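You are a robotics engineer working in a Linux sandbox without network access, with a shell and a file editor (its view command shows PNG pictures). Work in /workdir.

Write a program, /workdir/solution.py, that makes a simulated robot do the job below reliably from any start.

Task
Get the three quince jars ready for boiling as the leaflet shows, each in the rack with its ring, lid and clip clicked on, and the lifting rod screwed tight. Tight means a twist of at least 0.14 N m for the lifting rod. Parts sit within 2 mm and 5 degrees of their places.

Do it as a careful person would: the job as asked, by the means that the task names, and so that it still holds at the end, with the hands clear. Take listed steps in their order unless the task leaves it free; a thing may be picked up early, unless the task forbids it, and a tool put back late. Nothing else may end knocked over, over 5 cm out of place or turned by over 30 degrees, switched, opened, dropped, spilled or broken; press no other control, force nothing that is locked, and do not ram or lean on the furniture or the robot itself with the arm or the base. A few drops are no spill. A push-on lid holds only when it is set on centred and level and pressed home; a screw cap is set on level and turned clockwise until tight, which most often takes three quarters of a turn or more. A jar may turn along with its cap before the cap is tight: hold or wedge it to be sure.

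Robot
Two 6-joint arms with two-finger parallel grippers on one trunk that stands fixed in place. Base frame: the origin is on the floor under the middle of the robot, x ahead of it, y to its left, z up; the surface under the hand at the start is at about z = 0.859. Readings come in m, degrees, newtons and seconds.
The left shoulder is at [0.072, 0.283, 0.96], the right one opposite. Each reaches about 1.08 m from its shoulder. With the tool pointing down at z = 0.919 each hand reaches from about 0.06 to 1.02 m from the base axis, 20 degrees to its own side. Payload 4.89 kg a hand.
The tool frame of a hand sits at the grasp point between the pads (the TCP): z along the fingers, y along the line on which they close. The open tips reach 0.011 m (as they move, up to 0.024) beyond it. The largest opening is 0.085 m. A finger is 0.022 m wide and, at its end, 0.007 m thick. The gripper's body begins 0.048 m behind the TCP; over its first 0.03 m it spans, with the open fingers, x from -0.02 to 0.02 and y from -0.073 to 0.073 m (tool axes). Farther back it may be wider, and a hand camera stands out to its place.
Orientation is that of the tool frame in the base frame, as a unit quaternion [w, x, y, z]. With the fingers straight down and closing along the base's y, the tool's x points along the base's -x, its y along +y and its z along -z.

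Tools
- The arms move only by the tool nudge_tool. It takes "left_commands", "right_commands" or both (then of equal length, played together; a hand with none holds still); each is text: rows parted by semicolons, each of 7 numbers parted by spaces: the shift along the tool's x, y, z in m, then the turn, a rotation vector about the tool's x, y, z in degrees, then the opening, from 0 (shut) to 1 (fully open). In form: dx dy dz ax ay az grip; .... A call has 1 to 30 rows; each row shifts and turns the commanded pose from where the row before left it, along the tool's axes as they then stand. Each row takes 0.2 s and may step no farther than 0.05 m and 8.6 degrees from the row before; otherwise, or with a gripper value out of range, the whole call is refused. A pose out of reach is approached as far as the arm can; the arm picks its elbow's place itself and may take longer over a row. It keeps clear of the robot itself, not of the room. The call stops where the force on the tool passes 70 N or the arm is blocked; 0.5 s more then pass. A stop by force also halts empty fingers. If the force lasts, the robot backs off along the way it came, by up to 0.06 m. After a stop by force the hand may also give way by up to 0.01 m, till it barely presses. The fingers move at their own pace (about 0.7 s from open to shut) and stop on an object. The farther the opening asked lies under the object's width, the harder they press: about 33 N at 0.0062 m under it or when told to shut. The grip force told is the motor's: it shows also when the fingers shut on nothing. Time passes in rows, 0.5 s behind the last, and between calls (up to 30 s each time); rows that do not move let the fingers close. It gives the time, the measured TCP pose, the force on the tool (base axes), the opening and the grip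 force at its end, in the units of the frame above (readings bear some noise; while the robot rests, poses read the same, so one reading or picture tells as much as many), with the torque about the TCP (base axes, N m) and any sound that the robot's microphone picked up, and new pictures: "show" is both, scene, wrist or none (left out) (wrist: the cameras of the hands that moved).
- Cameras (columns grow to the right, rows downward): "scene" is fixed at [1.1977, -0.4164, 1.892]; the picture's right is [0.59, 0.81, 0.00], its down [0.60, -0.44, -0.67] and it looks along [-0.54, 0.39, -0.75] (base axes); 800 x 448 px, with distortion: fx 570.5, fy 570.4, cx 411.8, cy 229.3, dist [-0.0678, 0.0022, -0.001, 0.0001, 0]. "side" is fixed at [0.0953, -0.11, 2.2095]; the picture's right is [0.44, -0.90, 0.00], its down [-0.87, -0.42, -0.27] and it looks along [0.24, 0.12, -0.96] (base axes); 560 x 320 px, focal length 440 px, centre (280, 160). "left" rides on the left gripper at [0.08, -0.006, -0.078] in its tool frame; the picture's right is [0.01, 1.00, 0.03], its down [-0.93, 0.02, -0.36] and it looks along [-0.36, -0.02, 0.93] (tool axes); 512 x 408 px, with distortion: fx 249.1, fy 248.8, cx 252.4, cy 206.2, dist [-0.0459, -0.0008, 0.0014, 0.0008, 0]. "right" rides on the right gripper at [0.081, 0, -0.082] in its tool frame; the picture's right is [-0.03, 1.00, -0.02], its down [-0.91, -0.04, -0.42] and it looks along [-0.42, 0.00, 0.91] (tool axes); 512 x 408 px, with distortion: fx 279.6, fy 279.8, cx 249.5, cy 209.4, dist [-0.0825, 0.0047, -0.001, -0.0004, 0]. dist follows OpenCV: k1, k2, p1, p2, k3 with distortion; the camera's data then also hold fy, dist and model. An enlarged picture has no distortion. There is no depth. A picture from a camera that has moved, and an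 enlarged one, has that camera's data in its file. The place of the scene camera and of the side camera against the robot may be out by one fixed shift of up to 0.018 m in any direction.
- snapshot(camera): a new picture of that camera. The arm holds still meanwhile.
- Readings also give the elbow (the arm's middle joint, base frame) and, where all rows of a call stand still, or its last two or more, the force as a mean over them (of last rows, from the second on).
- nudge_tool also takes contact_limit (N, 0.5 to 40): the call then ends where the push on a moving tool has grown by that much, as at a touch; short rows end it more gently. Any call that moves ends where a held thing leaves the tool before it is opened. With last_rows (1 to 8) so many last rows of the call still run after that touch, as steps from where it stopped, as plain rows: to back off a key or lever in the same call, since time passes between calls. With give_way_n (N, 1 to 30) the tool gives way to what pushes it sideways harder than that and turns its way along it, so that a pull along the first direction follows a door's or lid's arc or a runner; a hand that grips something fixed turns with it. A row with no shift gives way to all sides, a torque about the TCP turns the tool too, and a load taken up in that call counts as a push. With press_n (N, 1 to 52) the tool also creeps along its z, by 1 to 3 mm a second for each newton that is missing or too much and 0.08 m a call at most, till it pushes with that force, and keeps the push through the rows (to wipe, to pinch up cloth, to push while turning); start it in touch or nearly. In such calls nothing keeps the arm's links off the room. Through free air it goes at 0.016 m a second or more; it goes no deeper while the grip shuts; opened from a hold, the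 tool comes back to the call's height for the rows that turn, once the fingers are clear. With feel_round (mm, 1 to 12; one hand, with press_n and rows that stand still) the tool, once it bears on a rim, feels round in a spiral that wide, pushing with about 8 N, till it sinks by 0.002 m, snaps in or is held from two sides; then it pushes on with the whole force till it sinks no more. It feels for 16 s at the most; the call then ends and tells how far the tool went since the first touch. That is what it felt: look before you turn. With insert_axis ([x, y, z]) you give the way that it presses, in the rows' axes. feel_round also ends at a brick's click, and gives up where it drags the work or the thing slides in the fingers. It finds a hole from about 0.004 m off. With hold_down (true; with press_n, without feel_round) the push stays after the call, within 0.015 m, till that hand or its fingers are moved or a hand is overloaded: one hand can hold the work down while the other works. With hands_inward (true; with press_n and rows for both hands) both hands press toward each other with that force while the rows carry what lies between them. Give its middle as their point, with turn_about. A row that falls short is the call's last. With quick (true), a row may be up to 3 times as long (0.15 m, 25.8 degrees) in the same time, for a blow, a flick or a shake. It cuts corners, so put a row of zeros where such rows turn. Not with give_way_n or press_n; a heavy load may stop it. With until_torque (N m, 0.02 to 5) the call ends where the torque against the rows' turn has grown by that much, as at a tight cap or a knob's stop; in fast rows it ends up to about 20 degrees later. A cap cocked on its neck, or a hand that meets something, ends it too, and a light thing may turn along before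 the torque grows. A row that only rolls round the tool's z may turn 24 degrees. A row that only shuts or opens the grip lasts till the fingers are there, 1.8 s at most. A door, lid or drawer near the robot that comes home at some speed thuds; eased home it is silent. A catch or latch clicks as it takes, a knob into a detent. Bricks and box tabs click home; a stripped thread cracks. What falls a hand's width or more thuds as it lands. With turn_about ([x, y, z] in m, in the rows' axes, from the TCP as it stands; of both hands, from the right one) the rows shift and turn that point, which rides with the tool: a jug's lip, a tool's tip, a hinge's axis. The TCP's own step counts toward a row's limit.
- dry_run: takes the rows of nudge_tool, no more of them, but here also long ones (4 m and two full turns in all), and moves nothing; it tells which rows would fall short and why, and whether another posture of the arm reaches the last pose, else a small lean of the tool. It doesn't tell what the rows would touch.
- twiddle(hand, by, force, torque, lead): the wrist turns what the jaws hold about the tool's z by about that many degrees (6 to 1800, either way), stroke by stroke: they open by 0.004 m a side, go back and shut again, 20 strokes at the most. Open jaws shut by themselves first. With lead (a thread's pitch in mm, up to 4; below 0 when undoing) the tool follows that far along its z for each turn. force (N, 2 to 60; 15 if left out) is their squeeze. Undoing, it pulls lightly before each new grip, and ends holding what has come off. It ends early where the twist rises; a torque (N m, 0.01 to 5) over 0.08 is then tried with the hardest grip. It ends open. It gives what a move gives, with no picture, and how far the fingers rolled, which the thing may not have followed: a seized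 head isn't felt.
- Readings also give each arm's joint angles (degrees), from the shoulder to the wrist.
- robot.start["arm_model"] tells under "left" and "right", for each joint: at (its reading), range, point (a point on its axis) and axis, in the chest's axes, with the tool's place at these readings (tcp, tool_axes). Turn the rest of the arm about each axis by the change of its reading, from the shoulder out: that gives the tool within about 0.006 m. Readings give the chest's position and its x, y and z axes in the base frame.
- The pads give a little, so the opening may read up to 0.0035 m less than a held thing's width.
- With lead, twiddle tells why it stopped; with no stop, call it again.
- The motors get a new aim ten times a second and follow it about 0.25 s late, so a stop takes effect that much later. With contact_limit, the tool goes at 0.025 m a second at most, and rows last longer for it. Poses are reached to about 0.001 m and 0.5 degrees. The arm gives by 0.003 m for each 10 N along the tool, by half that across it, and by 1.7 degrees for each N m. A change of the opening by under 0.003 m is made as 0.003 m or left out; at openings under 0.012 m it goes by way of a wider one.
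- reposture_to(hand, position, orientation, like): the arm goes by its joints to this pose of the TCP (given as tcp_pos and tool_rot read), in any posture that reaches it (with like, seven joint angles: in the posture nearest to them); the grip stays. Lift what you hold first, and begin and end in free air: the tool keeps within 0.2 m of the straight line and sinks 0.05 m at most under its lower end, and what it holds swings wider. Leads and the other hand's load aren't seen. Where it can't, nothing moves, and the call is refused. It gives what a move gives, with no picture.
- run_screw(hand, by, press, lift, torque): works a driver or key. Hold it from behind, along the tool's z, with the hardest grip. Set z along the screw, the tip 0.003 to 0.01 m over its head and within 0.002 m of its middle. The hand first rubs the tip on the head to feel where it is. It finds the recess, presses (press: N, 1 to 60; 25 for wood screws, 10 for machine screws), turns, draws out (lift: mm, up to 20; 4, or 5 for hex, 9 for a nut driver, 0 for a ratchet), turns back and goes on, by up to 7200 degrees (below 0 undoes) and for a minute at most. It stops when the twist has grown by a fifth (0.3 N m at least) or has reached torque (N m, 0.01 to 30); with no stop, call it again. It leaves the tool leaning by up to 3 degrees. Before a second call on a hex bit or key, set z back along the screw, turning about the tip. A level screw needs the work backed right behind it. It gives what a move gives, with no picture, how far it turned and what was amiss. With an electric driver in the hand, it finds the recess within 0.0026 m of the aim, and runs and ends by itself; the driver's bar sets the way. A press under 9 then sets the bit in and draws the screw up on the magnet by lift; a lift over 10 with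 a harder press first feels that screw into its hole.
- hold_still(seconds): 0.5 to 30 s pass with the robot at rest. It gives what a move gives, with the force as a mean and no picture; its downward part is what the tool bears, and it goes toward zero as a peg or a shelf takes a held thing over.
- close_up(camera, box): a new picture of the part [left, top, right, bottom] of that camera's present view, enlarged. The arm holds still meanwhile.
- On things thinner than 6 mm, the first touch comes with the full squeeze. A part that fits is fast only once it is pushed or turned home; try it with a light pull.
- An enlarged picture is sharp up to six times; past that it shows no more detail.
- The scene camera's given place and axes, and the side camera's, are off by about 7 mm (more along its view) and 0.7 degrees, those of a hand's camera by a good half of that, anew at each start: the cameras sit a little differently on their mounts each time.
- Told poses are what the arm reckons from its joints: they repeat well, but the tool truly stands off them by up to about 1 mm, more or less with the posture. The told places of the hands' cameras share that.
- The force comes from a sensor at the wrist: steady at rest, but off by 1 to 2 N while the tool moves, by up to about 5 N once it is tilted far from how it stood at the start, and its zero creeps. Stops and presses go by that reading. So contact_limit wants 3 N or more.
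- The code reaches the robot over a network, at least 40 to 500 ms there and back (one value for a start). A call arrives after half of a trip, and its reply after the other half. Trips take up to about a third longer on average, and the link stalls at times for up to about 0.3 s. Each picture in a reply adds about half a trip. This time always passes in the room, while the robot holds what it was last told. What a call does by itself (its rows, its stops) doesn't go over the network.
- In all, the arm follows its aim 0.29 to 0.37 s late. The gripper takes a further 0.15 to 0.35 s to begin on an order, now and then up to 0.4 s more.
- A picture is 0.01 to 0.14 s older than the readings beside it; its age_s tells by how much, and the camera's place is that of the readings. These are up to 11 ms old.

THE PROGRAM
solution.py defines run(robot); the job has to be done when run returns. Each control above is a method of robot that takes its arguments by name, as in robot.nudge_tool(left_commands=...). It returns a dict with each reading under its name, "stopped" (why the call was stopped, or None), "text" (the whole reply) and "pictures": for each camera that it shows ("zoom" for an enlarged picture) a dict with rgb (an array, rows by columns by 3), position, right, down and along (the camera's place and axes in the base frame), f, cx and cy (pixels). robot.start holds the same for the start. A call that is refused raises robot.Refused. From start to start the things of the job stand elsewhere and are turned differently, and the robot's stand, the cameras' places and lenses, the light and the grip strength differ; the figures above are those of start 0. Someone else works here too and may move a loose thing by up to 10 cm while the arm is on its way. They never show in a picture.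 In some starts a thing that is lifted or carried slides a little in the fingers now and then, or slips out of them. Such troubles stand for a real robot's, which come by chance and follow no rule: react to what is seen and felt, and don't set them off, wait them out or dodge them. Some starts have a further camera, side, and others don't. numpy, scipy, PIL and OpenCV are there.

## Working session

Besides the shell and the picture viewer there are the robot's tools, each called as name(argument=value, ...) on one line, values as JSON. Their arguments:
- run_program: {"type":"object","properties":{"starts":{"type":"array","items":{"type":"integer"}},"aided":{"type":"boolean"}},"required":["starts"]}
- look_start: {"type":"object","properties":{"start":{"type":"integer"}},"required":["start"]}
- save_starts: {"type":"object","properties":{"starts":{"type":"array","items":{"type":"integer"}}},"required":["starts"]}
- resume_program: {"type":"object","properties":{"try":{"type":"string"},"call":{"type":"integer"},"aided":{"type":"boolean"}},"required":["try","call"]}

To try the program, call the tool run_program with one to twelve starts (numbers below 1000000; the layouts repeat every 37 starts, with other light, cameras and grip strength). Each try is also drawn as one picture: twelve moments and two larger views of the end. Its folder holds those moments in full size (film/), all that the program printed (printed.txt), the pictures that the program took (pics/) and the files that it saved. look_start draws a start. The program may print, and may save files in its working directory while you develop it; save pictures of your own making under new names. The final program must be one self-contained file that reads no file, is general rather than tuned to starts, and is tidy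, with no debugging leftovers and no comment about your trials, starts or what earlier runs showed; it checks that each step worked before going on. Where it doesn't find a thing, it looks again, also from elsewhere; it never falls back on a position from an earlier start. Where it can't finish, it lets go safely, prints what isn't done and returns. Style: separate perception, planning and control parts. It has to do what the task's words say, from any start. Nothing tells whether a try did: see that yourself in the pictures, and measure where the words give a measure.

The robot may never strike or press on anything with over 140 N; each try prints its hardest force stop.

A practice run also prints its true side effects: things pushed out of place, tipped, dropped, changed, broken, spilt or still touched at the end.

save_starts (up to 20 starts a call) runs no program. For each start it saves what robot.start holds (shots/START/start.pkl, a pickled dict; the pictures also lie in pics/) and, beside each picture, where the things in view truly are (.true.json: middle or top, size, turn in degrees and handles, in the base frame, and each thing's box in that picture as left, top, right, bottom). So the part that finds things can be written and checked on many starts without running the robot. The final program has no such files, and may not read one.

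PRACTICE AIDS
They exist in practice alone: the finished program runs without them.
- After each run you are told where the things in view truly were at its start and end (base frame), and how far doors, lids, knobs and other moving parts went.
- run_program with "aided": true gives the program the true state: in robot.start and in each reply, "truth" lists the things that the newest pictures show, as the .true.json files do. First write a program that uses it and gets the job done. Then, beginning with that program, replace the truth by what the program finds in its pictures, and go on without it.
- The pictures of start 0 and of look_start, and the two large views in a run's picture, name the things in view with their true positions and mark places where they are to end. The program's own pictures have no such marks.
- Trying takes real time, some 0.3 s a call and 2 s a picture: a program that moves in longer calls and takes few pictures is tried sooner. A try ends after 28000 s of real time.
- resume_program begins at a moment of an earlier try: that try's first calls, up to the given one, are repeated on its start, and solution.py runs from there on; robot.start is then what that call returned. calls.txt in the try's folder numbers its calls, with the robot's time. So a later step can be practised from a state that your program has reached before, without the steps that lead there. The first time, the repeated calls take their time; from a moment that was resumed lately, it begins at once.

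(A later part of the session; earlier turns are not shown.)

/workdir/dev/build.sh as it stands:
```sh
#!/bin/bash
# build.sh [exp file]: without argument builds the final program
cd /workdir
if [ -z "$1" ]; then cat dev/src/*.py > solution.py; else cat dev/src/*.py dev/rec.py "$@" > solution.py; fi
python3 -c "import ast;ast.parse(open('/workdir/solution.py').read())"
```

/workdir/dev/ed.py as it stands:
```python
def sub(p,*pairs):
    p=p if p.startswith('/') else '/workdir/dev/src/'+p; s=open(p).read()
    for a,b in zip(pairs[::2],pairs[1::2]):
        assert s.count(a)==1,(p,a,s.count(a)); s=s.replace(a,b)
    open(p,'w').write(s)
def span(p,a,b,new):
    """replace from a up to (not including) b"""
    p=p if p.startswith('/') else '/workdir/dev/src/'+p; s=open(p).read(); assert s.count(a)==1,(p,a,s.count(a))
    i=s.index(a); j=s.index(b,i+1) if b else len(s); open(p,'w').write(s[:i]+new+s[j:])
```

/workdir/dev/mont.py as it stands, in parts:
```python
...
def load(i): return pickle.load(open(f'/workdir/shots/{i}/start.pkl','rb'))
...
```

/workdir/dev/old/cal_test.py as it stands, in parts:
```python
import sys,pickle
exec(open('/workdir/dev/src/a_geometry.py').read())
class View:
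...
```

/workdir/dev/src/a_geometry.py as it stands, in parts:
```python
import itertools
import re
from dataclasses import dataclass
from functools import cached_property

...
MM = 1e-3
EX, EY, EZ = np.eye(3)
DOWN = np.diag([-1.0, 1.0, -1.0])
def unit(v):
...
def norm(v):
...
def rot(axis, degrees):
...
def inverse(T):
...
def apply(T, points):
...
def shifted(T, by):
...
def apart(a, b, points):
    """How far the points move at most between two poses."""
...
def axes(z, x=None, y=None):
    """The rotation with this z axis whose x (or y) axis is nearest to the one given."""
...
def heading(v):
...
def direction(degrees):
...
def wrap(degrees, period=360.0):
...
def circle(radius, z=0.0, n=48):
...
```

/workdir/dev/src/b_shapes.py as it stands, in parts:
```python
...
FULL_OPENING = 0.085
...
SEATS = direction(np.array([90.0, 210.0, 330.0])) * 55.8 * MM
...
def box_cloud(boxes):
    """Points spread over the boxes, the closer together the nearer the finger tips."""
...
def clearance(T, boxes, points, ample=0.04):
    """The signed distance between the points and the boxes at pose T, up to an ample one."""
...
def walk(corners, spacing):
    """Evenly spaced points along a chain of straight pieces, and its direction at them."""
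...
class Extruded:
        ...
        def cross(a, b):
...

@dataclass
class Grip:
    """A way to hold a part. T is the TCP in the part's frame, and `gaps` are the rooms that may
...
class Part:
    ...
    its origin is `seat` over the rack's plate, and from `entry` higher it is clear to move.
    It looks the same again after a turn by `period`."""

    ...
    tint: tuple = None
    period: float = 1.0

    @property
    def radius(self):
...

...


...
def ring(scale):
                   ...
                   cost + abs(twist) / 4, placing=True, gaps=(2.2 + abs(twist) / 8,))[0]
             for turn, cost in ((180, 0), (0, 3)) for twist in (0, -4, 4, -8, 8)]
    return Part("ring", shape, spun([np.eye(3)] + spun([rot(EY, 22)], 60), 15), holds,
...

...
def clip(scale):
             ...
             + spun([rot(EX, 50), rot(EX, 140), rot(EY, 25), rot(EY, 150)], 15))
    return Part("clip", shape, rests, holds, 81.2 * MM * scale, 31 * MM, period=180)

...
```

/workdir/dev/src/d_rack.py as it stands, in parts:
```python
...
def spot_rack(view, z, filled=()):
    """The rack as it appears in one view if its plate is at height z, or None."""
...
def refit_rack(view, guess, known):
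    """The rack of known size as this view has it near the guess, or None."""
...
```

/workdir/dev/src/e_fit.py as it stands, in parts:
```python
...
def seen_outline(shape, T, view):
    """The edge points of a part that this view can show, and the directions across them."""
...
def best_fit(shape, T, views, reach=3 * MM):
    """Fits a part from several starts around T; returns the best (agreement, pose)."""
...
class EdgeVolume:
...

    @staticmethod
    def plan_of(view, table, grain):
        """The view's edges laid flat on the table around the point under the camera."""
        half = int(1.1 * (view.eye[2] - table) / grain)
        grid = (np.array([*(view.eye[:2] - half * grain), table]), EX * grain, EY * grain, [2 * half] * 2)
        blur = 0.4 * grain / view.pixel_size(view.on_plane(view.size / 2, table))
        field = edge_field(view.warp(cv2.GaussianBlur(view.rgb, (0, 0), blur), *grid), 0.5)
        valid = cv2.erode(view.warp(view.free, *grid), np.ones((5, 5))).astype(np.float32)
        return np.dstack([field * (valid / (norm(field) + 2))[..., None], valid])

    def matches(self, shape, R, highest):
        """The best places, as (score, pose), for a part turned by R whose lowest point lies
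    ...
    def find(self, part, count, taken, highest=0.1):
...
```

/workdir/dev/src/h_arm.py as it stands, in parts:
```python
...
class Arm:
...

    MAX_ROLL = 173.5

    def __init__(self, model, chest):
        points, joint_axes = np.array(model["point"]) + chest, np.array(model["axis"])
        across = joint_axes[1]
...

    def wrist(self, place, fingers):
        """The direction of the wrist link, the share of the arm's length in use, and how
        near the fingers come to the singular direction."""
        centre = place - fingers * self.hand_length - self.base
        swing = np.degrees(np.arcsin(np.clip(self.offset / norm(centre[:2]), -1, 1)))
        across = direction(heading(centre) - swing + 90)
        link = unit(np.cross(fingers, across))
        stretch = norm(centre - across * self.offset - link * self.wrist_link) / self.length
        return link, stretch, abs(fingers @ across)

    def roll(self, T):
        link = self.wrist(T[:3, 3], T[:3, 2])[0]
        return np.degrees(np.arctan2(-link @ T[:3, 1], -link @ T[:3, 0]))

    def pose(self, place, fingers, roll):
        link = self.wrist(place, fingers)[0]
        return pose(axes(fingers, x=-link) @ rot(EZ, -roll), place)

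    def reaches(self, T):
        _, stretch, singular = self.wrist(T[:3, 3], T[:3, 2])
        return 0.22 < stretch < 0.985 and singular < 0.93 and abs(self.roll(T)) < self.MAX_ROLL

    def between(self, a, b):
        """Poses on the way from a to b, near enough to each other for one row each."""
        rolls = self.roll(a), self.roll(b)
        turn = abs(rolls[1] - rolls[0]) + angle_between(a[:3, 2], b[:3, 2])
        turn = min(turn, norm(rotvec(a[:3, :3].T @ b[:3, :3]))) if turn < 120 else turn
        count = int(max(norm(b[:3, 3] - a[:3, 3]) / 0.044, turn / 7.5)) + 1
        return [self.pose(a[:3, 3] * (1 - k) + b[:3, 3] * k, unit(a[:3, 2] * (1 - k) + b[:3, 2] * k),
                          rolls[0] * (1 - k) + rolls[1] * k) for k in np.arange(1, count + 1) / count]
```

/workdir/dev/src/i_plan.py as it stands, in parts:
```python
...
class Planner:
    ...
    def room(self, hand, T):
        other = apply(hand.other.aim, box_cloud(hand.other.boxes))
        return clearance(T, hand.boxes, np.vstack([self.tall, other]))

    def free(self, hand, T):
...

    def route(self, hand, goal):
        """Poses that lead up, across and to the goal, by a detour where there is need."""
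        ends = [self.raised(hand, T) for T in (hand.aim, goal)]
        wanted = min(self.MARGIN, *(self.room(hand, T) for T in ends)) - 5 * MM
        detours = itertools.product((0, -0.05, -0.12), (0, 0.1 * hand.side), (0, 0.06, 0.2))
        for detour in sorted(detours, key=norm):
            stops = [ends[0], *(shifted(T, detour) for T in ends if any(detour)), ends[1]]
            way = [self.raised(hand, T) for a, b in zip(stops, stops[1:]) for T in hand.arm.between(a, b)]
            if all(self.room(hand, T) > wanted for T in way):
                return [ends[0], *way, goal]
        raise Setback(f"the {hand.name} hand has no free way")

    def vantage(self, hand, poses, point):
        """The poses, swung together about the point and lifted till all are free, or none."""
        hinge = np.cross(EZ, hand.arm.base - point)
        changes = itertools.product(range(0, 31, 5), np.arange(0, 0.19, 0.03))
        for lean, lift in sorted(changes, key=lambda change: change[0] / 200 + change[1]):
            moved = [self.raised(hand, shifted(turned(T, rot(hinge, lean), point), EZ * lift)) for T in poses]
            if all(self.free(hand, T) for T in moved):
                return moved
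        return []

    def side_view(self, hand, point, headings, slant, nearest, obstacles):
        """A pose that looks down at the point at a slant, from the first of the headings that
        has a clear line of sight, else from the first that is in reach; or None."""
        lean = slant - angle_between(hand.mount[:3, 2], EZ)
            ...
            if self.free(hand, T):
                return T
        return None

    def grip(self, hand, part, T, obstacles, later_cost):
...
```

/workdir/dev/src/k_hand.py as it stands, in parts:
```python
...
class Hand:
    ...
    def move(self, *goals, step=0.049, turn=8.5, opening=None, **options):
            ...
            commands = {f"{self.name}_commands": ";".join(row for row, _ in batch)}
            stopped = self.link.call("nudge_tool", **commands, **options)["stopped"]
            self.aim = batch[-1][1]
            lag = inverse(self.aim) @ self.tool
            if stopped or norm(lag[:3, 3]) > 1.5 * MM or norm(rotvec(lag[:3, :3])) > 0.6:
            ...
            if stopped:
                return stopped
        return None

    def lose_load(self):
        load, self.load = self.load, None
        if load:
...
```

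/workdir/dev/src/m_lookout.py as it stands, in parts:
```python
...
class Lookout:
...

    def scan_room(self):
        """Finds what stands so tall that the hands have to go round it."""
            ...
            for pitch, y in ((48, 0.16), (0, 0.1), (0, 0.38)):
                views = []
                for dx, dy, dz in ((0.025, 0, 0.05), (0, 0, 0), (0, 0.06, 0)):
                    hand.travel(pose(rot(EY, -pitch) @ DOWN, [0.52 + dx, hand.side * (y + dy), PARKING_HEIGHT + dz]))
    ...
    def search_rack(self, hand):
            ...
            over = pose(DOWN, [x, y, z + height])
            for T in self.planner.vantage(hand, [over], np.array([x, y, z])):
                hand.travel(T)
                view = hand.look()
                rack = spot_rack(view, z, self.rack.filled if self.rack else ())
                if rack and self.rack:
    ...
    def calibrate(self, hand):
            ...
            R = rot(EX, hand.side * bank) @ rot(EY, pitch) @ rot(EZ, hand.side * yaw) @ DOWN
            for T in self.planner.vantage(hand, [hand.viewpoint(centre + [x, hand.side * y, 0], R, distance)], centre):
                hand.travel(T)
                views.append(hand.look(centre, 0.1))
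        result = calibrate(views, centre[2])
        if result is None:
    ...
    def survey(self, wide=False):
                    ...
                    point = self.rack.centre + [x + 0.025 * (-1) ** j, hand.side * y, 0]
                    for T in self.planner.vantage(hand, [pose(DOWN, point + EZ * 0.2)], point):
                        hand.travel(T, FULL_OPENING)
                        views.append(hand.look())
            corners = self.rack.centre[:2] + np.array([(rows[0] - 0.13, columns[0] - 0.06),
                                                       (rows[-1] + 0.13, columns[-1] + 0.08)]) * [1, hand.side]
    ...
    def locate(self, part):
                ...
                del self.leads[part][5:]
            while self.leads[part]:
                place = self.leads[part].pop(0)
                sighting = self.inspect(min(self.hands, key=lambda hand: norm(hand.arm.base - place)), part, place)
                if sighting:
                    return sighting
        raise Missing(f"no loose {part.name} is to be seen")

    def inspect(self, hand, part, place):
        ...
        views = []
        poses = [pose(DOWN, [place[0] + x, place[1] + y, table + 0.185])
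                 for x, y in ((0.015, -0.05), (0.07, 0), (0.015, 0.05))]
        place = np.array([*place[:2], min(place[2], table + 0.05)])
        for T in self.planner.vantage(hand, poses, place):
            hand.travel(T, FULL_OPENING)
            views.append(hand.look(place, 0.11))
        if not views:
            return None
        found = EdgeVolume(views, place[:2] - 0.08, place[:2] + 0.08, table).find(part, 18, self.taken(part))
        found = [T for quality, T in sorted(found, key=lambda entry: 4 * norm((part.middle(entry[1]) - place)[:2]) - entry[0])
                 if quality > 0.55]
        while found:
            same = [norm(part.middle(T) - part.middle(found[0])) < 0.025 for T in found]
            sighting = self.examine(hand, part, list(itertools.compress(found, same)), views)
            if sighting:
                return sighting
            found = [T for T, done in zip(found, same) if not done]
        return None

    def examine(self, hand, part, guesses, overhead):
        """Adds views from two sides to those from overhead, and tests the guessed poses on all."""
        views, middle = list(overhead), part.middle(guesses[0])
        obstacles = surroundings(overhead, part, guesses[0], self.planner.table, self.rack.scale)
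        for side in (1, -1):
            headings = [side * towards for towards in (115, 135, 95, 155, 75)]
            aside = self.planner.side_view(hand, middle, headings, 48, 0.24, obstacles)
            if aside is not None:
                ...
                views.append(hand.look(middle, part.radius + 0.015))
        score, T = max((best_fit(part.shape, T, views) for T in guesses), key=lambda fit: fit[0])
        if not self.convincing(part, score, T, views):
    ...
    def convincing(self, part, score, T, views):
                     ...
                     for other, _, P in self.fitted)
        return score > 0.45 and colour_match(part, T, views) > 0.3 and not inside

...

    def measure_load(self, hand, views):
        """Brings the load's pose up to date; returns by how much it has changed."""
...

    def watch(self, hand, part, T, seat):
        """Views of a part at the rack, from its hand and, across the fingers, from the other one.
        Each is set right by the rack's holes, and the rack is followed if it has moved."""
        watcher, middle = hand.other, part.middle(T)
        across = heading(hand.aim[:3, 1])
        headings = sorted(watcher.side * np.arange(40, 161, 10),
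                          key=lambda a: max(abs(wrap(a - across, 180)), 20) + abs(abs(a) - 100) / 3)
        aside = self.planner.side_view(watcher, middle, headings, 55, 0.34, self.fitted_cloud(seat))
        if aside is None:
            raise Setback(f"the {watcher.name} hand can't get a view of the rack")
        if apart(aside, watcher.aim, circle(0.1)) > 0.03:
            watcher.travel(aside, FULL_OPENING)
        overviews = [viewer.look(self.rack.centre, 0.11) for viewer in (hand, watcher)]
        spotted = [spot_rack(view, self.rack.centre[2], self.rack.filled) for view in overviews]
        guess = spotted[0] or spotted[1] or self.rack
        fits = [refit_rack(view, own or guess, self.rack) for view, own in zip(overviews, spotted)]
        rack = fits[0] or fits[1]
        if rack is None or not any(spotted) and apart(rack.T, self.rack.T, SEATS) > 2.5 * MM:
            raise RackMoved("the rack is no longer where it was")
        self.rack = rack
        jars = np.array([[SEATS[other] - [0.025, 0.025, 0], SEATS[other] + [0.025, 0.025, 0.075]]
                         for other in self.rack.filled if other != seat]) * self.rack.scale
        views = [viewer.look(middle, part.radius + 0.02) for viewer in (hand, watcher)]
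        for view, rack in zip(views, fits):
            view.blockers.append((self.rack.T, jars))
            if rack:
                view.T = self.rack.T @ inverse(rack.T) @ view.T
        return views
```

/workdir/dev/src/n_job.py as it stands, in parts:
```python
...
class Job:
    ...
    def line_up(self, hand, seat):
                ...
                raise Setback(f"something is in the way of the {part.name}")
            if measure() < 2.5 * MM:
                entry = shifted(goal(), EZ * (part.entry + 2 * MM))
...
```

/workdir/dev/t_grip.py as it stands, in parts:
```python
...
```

```bash
cd /workdir && cat > /tmp/e.py <<'E'
import sys; sys.path.insert(0,'dev')
from ed import *
sub('b_shapes.py','((180, 0), (0, 3))','((180, 0), (0, 8))')
span('h_arm.py','    def wrist(self, place, fingers):','    def between(','''    def wrist(self, place, fingers):
        """The direction of the wrist link, that of the elbow's axis, and the way from the arm's
        base to the end of the forearm."""
        centre = place - fingers * self.hand_length - self.base
        swing = np.degrees(np.arcsin(np.clip(self.offset / norm(centre[:2]), -1, 1)))
        across = direction(heading(centre) - swing + 90)
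        link = unit(np.cross(fingers, across))
        return link, across, centre - across * self.offset - link * self.wrist_link

    def roll(self, T):
        link = self.wrist(T[:3, 3], T[:3, 2])[0]
        return np.degrees(np.arctan2(-link @ T[:3, 1], -link @ T[:3, 0]))

    def pose(self, place, fingers, roll):
        link = self.wrist(place, fingers)[0]
        return pose(axes(fingers, x=-link) @ rot(EZ, -roll), place)

    def reaches(self, T):
        _, across, end = self.wrist(T[:3, 3], T[:3, 2])
        return (0.22 < norm(end) / self.length < 0.985 and abs(across @ T[:3, 2]) < 0.93
                and abs(self.roll(T)) < self.MAX_ROLL and T[0, 3] > self.TRUNK_FRONT)

    def spine(self, T):
        """Points along the middle of the forearm, the wrist and the back of the hand."""
        link, across, end = self.wrist(T[:3, 3], T[:3, 2])
        elbow = (end + unit(np.cross(end, across)) * np.sqrt(max(self.length ** 2 - end @ end, 0))) / 2
        pieces = [self.base + elbow, end - elbow, across * self.offset, link * self.wrist_link, T[:3, 2] * 0.1]
        return walk(np.cumsum(pieces, axis=0), 0.02)[0]

''')
sub('h_arm.py','    MAX_ROLL = 173.5\n','    MAX_ROLL = 173.5\n    TRUNK_FRONT = 0.24\n    THICKNESS = 0.15\n')
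sub('i_plan.py','''        other = apply(hand.other.aim, box_cloud(hand.other.boxes))
        return clearance(T, hand.boxes, np.vstack([self.tall, other]))
''','''        """How far a hand and its arm are from tall things and from the other arm."""
        other = hand.other
        arms = norm(hand.arm.spine(T)[:, None] - other.arm.spine(other.aim)).min() - Arm.THICKNESS
        points = np.vstack([self.tall, apply(other.aim, box_cloud(other.boxes))])
        return min(clearance(T, hand.boxes, points), arms)
''')
span('i_plan.py','    def route(self, hand, goal):','    def vantage(','''    def route(self, hand, goal):
        """Poses that lead up, across and to the goal, by a detour where there is need."""
        def leg(a, b):
            way = [self.raised(hand, T) for T in hand.arm.between(a, b)]
            return way if all(self.room(hand, T) > wanted for T in way) else None

        start, end = (self.raised(hand, T) for T in (hand.aim, goal))
        offsets = sorted(itertools.product((0, -0.06, -0.14), (0, 0.1 * hand.side, -0.06 * hand.side),
                                           (0, 0.06, 0.2)), key=norm)
        for margin in (self.MARGIN, self.MARGIN / 2):
            wanted = min(margin, self.room(hand, start), self.room(hand, end)) - 5 * MM
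            if way := leg(start, end):
                return [start, *way, goal]
            outs, ins = ([T for T in (shifted(stop, offset) for offset in offsets)
                          if hand.arm.reaches(T) and leg(stop, T)] for stop in (start, end))
            for (_, a), (_, b) in sorted(itertools.product(enumerate(outs), enumerate(ins)),
                                         key=lambda pair: pair[0][0] + pair[1][0]):
                if way := leg(a, b):
                    return [start, a, *way, end, goal]
        raise NoWay(f"the {hand.name} hand has no free way")

''')
sub('i_plan.py','''@dataclass
class Load:''','''class NoWay(Setback):
    """A hand can't get where it was to go."""


@dataclass
class Load:''')
sub('k_hand.py','''            stopped = self.link.call("nudge_tool", **commands, **options)["stopped"]
            self.aim = batch[-1][1]
''','''            reply = self.link.call("nudge_tool", **commands, **options)
            stopped, self.aim = reply["stopped"], batch[-1][1]
''','''                return stopped
        return None
''','''                return stopped
            if "out of reach" in reply["text"] and norm(lag[:3, 3]) > 5 * MM:
                raise NoWay(f"the {self.name} hand has fallen short")
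        return None
''')
sub('m_lookout.py','''            while self.leads[part]:
                place = self.leads[part].pop(0)
                sighting = self.inspect(min(self.hands, key=lambda hand: norm(hand.arm.base - place)), part, place)
                if sighting:
''','''            while self.leads[part]:
                place = self.leads[part][0]
                self.follow_up(part, place, first=False)
                sighting = self.inspect(min(self.hands, key=lambda hand: norm(hand.arm.base - place)), part, place)
                self.strike_off(part, place)
                if sighting:
''')
E
python3 /tmp/e.py; grep -n "inspect left clip\|seen clip" runs/020_start27/log.txt | sed 's/ ERR.*//' | cut -c1-140 | sed -n '5,40p'
```

```text
991:== inspect left clip [0.5299, 0.3184, 0.885]
1003:== seen clip score 0.74 [0.66, 0.7, 0.7, 0.63, 0.77] col 1.00 at [0.53, 0.318, 0.885] tilt 90 yaw 69
1061:== inspect left clip [0.4592, 0.4153, 0.8846]
1074:== seen clip score 0.68 [0.58, 0.53, 0.62, 0.72, 0.72] col 1.00 at [0.459, 0.415, 0.886] tilt 90 yaw -151
1155:== seen clip score 0.38 [0.45, 0.38, 0.36, 0.26, 0.33] col 1.00 at [0.784, -0.035, 0.913] tilt 156 yaw 101
1160:== seen clip score 0.28 [0.34, 0.33, 0.22, 0.17, 0.26] col 1.00 at [0.793, -0.03, 0.971] tilt 10 yaw 32
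1165:== seen clip score 0.33 [0.3, 0.29, 0.33, 0.24, 0.38] col 1.00 at [0.812, 0.009, 0.94] tilt 142 yaw -96
1170:== seen clip score 0.35 [0.29, 0.29, 0.37, 0.39, 0.31] col 1.00 at [0.803, -0.101, 0.908] tilt 97 yaw -123
1175:== seen clip score 0.26 [0.26, 0.22, 0.22, 0.24, 0.26] col 1.00 at [0.789, 0.008, 0.942] tilt 91 yaw 114
1180:== seen clip score 0.35 [0.31, 0.35, 0.35, 0.34, 0.3] col 1.00 at [0.798, -0.096, 0.937] tilt 171 yaw 88
1182:== inspect left clip [0.7653, 0.0971, 0.8881]
1194:== seen clip score 0.45 [0.34, 0.63, 0.41, 0.4, 0.32] col 1.00 at [0.763, 0.093, 0.891] tilt 150 yaw -83
1199:== seen clip score 0.43 [0.34, 0.65, 0.38, 0.33, 0.32] col 1.00 at [0.761, 0.173, 0.89] tilt 151 yaw 88
1204:== seen clip score 0.26 [0.26, 0.23, 0.28, 0.23, 0.23] col 1.00 at [0.776, 0.107, 0.914] tilt 76 yaw 93
1209:== seen clip score 0.37 [0.34, 0.63, 0.33, 0.28, 0.19] col 1.00 at [0.751, 0.022, 0.894] tilt 151 yaw -87
1214:== seen clip score 0.25 [0.19, 0.34, 0.28, 0.24, 0.15] col 1.00 at [0.719, 0.041, 0.885] tilt 154 yaw -177
1219:== seen clip score 0.30 [0.26, 0.27, 0.31, 0.26, 0.31] col 1.00 at [0.781, 0.17, 0.92] tilt 59 yaw 64
1224:== seen clip score 0.28 [0.21, 0.3, 0.31, 0.26, 0.25] col 1.00 at [0.796, 0.016, 0.924] tilt 3 yaw 112
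1229:== seen clip score 0.29 [0.28, 0.28, 0.32, 0.17, 0.32] col 1.00 at [0.808, 0.178, 0.916] tilt 86 yaw -160
1231:== inspect left clip [0.7571, 0.2035, 0.8897]
1242:== seen clip score 0.41 [0.44, 0.26, 0.48, 0.38, 0.35] col 1.00 at [0.76, 0.206, 0.889] tilt 121 yaw -72
1247:== seen clip score 0.47 [0.37, 0.29, 0.36, 0.65, 0.43] col 1.00 at [0.761, 0.168, 0.881] tilt 161 yaw 92
1250:== inspect left clip [0.7606, 0.1679, 0.881]
1261:== seen clip score 0.42 [0.42, 0.61, 0.43, 0.28, 0.23] col 1.00 at [0.763, 0.164, 0.889] tilt 159 yaw -88
1266:== seen clip score 0.38 [0.44, 0.28, 0.42, 0.32, 0.32] col 1.00 at [0.762, 0.209, 0.888] tilt 164 yaw 94
1271:== seen clip score 0.41 [0.4, 0.49, 0.42, 0.29, 0.33] col 1.00 at [0.764, 0.083, 0.894] tilt 171 yaw 96
1276:== seen clip score 0.34 [0.32, 0.39, 0.31, 0.33, 0.22] col 1.00 at [0.797, 0.193, 0.937] tilt 16 yaw 98
1281:== seen clip score 0.24 [0.12, 0.37, 0.21, 0.18, 0.19] col 1.00 at [0.825, 0.147, 0.968] tilt 3 yaw 95
1381:== inspect left clip [0.4447, 0.3579, 0.8831]
1393:== seen clip score 0.36 [0.52, 0.16, 0.48, 0.26, 0.26] col 1.00 at [0.444, 0.348, 0.88] tilt 167 yaw 94
1400:== seen clip score 0.30 [0.31, 0.29, 0.35, 0.3, 0.15] col 1.00 at [0.448, 0.322, 0.885] tilt 148 yaw -71
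1407:== seen clip score 0.25 [0.03, 0.58, 0.05, 0.17, 0.03] col 1.00 at [0.524, 0.37, 0.991] tilt 35 yaw 3
1413:== seen clip score 0.30 [0.03, 0.43, 0.6, 0.22, 0.13] col 1.00 at [0.529, 0.276, 0.975] tilt 167 yaw 136
1420:== seen clip score 0.16 [0.03, 0.28, 0.0, 0.11, 0.06] col 1.00 at [0.515, 0.35, 0.982] tilt 50 yaw -105
1426:== seen clip score 0.28 [0.13, 0.42, 0.4, 0.31, 0.08] col 1.00 at [0.523, 0.283, 0.96] tilt 36 yaw -47
1428:== inspect left clip [0.7649, 0.0975, 0.8884]
```

```bash
cd /workdir && cat > /tmp/e.py <<'E'
import sys; sys.path.insert(0,'dev')
from ed import *
sub('b_shapes.py','''    It looks the same again after a turn by `period`."""''','''    It looks the same again after a turn by `period`. Other things agree with its outline by
    `likeness` at most."""''','    period: float = 1.0\n','    period: float = 1.0\n    likeness: float = 0.45\n','period=180)','period=180, likeness=0.52)')
sub('m_lookout.py','return score > 0.45 and colour','return score > part.likeness and colour',
'''    def scan_room(self):''','''    @staticmethod
    def tour(hand, poses, point=None, radius=None):
        """Pictures from those of the poses that the hand can get to."""
        views = []
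        for T in poses:
            with suppress(NoWay):
                hand.travel(T, FULL_OPENING)
                views.append(hand.look(point, radius))
        return views

    def scan_room(self):''',
'''            for T in self.planner.vantage(hand, [over], np.array([x, y, z])):
                hand.travel(T)
                view = hand.look()
''','''            for view in self.tour(hand, self.planner.vantage(hand, [over], np.array([x, y, z]))):
''',
'''            for T in self.planner.vantage(hand, [hand.viewpoint(centre + [x, hand.side * y, 0], R, distance)], centre):
                hand.travel(T)
                views.append(hand.look(centre, 0.1))
''','''            T = hand.viewpoint(centre + [x, hand.side * y, 0], R, distance)
            views += self.tour(hand, self.planner.vantage(hand, [T], centre), centre, 0.1)
''',
'''                    for T in self.planner.vantage(hand, [pose(DOWN, point + EZ * 0.2)], point):
                        hand.travel(T, FULL_OPENING)
                        views.append(hand.look())
''','''                    views += self.tour(hand, self.planner.vantage(hand, [pose(DOWN, point + EZ * 0.2)], point))
''')
span('m_lookout.py','''        views = []
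        poses = [pose(DOWN, [place[0] + x''','''        score, T = max((best_fit(part.shape, T, views) for T in guesses)''','''        poses = [pose(DOWN, [place[0] + x, place[1] + y, table + 0.185])
                 for x, y in ((0.015, -0.05), (0.07, 0), (0.015, 0.05))]
        place = np.array([*place[:2], min(place[2], table + 0.05)])
        views = self.tour(hand, self.planner.vantage(hand, poses, place), place, 0.11)
        if len(views) < 3:
            return None
        volume = EdgeVolume(views, place[:2] - 0.08, place[:2] + 0.08, table)
        found = [(quality - 4 * norm((part.middle(T) - place)[:2]), T)
                 for quality, T in volume.find(part, 18, self.taken(part)) if quality > 0.55]
        groups = []
        for _, T in sorted(found, key=lambda entry: -entry[0]):
            group = next((g for g in groups if norm(part.middle(T) - part.middle(g[0])) < 0.025), [])
            if not group:
                groups.append(group)
            group.append(T)
        return next(filter(None, (self.examine(hand, part, group, views) for group in groups[:3])), None)

    def examine(self, hand, part, guesses, overhead):
        """Adds views from two sides to those from overhead, and tests the guessed poses on all."""
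        views, middle = list(overhead), part.middle(guesses[0])
        obstacles = surroundings(overhead, part, guesses[0], self.planner.table, self.rack.scale)
        for side in (1, -1):
            headings = [side * towards for towards in (115, 135, 95, 155, 75)]
            aside = self.planner.side_view(hand, middle, headings, 48, 0.24, obstacles)
            views += self.tour(hand, aside, middle, part.radius + 0.015)
''')
sub('i_plan.py','''        """A pose that looks down at the point at a slant, from the first of the headings that
        has a clear line of sight, else from the first that is in reach; or None."""''','''        """A list of at most one pose that looks down at the point at a slant, from the first of
        the headings that has a clear line of sight, else from the first that is in reach."""''','''                return T
        return None
''','''                return [T]
        return []
''')
span('m_lookout.py','''        views = []
        for P in (*poses, ready):''','    def measure_load(','''        ball = load.part.middle(T), load.part.radius + 0.02
        views = self.tour(taker, poses, *ball)
        taker.travel(ready, FULL_OPENING)
        views.append(taker.look(*ball))
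        change = self.measure_load(giver, [*views, giver.look(*ball)])
        if not load.part.shape.round:
            load.T = inverse(giver.tool) @ best_fit(load.part.shape, giver.tool @ load.T, views)[1]
        return change

''')
span('m_lookout.py','    def watch(self',None,'''    def watch(self, hand, part, T, seat):
        """Views of a part at the rack, from its hand and, across the fingers, from the other one.
        That one looks from a second side if the part is hard to see or has given trouble."""
        def pictures(viewer):
            return viewer.look(self.rack.centre, 0.11), viewer.look(middle, part.radius + 0.02)

        watcher, middle = hand.other, part.middle(T)
        across = heading(hand.aim[:3, 1])
        headings = sorted(watcher.side * np.arange(40, 161, 10),
                          key=lambda a: max(abs(wrap(a - across, 180)), 20) + abs(abs(a) - 100) / 3)
        pairs = [pictures(hand)]
        doubtful = len(seen_outline(part.shape, T, pairs[0][1])[0]) < 25 or hand.load and hand.load.setbacks
        for _ in range(2 if doubtful else 1):
            for aside in self.planner.side_view(watcher, middle, headings, 55, 0.34, self.fitted_cloud(seat)):
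                if apart(aside, watcher.aim, circle(0.1)) > 0.03:
                    watcher.travel(aside, FULL_OPENING)
                pairs.append(pictures(watcher))
                headings = [a for a in headings if abs(wrap(a - heading(pairs[-1][1].eye - middle))) > 35]
        if len(pairs) < 2:
            raise Setback(f"the {watcher.name} hand can't get a view of the rack")
        return self.set_right(*zip(*pairs), seat)

    def set_right(self, overviews, views, seat):
        """The views of a seat, each set right by the holes in its overview of the rack. The rack
        is followed if it has moved."""
        spotted = [spot_rack(view, self.rack.centre[2], self.rack.filled) for view in overviews]
        guess = next(filter(None, spotted), self.rack)
        fits = [refit_rack(view, own or guess, self.rack) for view, own in zip(overviews, spotted)]
        rack = next(filter(None, fits), None)
        others = [*filter(None, fits)] if any(spotted) else [self.rack]
        limit = (12 if any(spotted) else 2.5) * MM
        if rack is None or any(apart(rack.T, other.T, SEATS) > limit for other in others):
            raise RackMoved("the rack is no longer where it was")
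        self.rack = rack
        jars = np.array([[SEATS[other] - [0.025, 0.025, 0], SEATS[other] + [0.025, 0.025, 0.075]]
                         for other in rack.filled if other != seat]) * rack.scale
        for view, fit in zip(views, fits):
            view.blockers.append((rack.T, jars))
            if fit:
                view.T = rack.T @ inverse(fit.T) @ view.T
        return views


''')
sub('a_geometry.py','import re\n','import re\nfrom contextlib import suppress\n')
sub('n_job.py','if measure() < 2.5 * MM:','if measure() < 3.5 * MM:')
E
python3 /tmp/e.py; cat > dev/t_pts.py <<'E'
import sys; sys.path.insert(0,'/workdir/dev')
from util import *
import collections
D=collections.defaultdict(list)
for run in sorted(glob.glob('/workdir/runs/020_*')):
    for r in recs(run.split('/')[-1],'held','seated'):
        if len(r['views'])!=2: continue
        p=part_of(r); V=views_of(r); D[p.name,r['kind']].append([len(seen_outline(p.shape,r['T'],v)[0]) for v in V])
for k,v in D.items(): print(k,len(v),np.percentile(v,[0,10,25,50,100],axis=0).T.astype(int).tolist())
E
python3 dev/t_pts.py; grep -h "^-- rack" runs/020*/log.txt | awk '{print}' | python3 -c "
import sys,re,numpy as np
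v=[eval(l[l.index('['):]) for l in sys.stdin if '[' in l]; n=np.linalg.norm(v,axis=1); print(len(n),np.percentile(n,[50,90,99,100]))"
```

```text
('jar', 'held') 49 [[93, 97, 100, 103, 116], [52, 62, 65, 72, 88]]
('jar', 'seated') 24 [[140, 141, 142, 142, 146], [121, 139, 140, 142, 144]]
('ring', 'held') 74 [[0, 1, 114, 116, 123], [67, 76, 108, 110, 116]]
('ring', 'seated') 21 [[122, 123, 125, 126, 131], [120, 121, 122, 124, 130]]
('lid', 'held') 42 [[94, 100, 102, 104, 112], [22, 29, 39, 49, 59]]
('lid', 'seated') 21 [[117, 118, 118, 118, 121], [104, 105, 112, 115, 124]]
('clip', 'held') 50 [[24, 39, 46, 48, 107], [103, 105, 116, 121, 153]]
('rod', 'held') 12 [[92, 93, 96, 97, 105], [69, 81, 87, 100, 110]]
584 [0.53851648 2.26583228 3.27374762 3.50570963]
```

```bash
cd /workdir && sed -i 's/limit = (12 if any/limit = (7 if any/' dev/src/m_lookout.py && dev/build.sh dev/dbg.py && python3 -m pyflakes solution.py 2>/dev/null | head; cat > dev/t_route.py <<'E'
import sys; sys.path.insert(0,'/workdir/dev')
from t_grip import *
S,st,P,part=setup('020_start15',650)
L,R=FH('left',15),FH('right',15); L.other=R; R.other=L
R.aim=pose(DOWN,[.42,-.42,1.22]); 
print(len(P.tall))
rng=np.random.default_rng(0); bad=0; ts=[]
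def rnd():
    while True:
        T=P.raised(L,pose(rot(EZ,rng.uniform(-120,120))@rot(EY,-rng.uniform(0,30))@DOWN,[rng.uniform(.4,.8),rng.uniform(0,.45),.9]))
        if P.free(L,T): return T
for i in range(40):
    L.aim=rnd(); g=rnd(); t=time.time()
    try: w=P.route(L,g)
    except NoWay: bad+=1
    ts.append(time.time()-t)
print(bad,np.round(sorted(ts),2))
E
python3 dev/t_route.py
```

```text
1952
0 [0.   0.   0.   0.01 0.01 0.01 0.01 0.01 0.01 0.01 0.01 0.01 0.01 0.01 0.01 0.01 0.01 0.01 0.02 0.02 0.02 0.02 0.02 0.03 0.03 0.18 0.18 0.18 0.18 0.18 0.19
 0.19 0.19 0.2  0.21 0.21 0.21 0.21 0.22 0.24]
```

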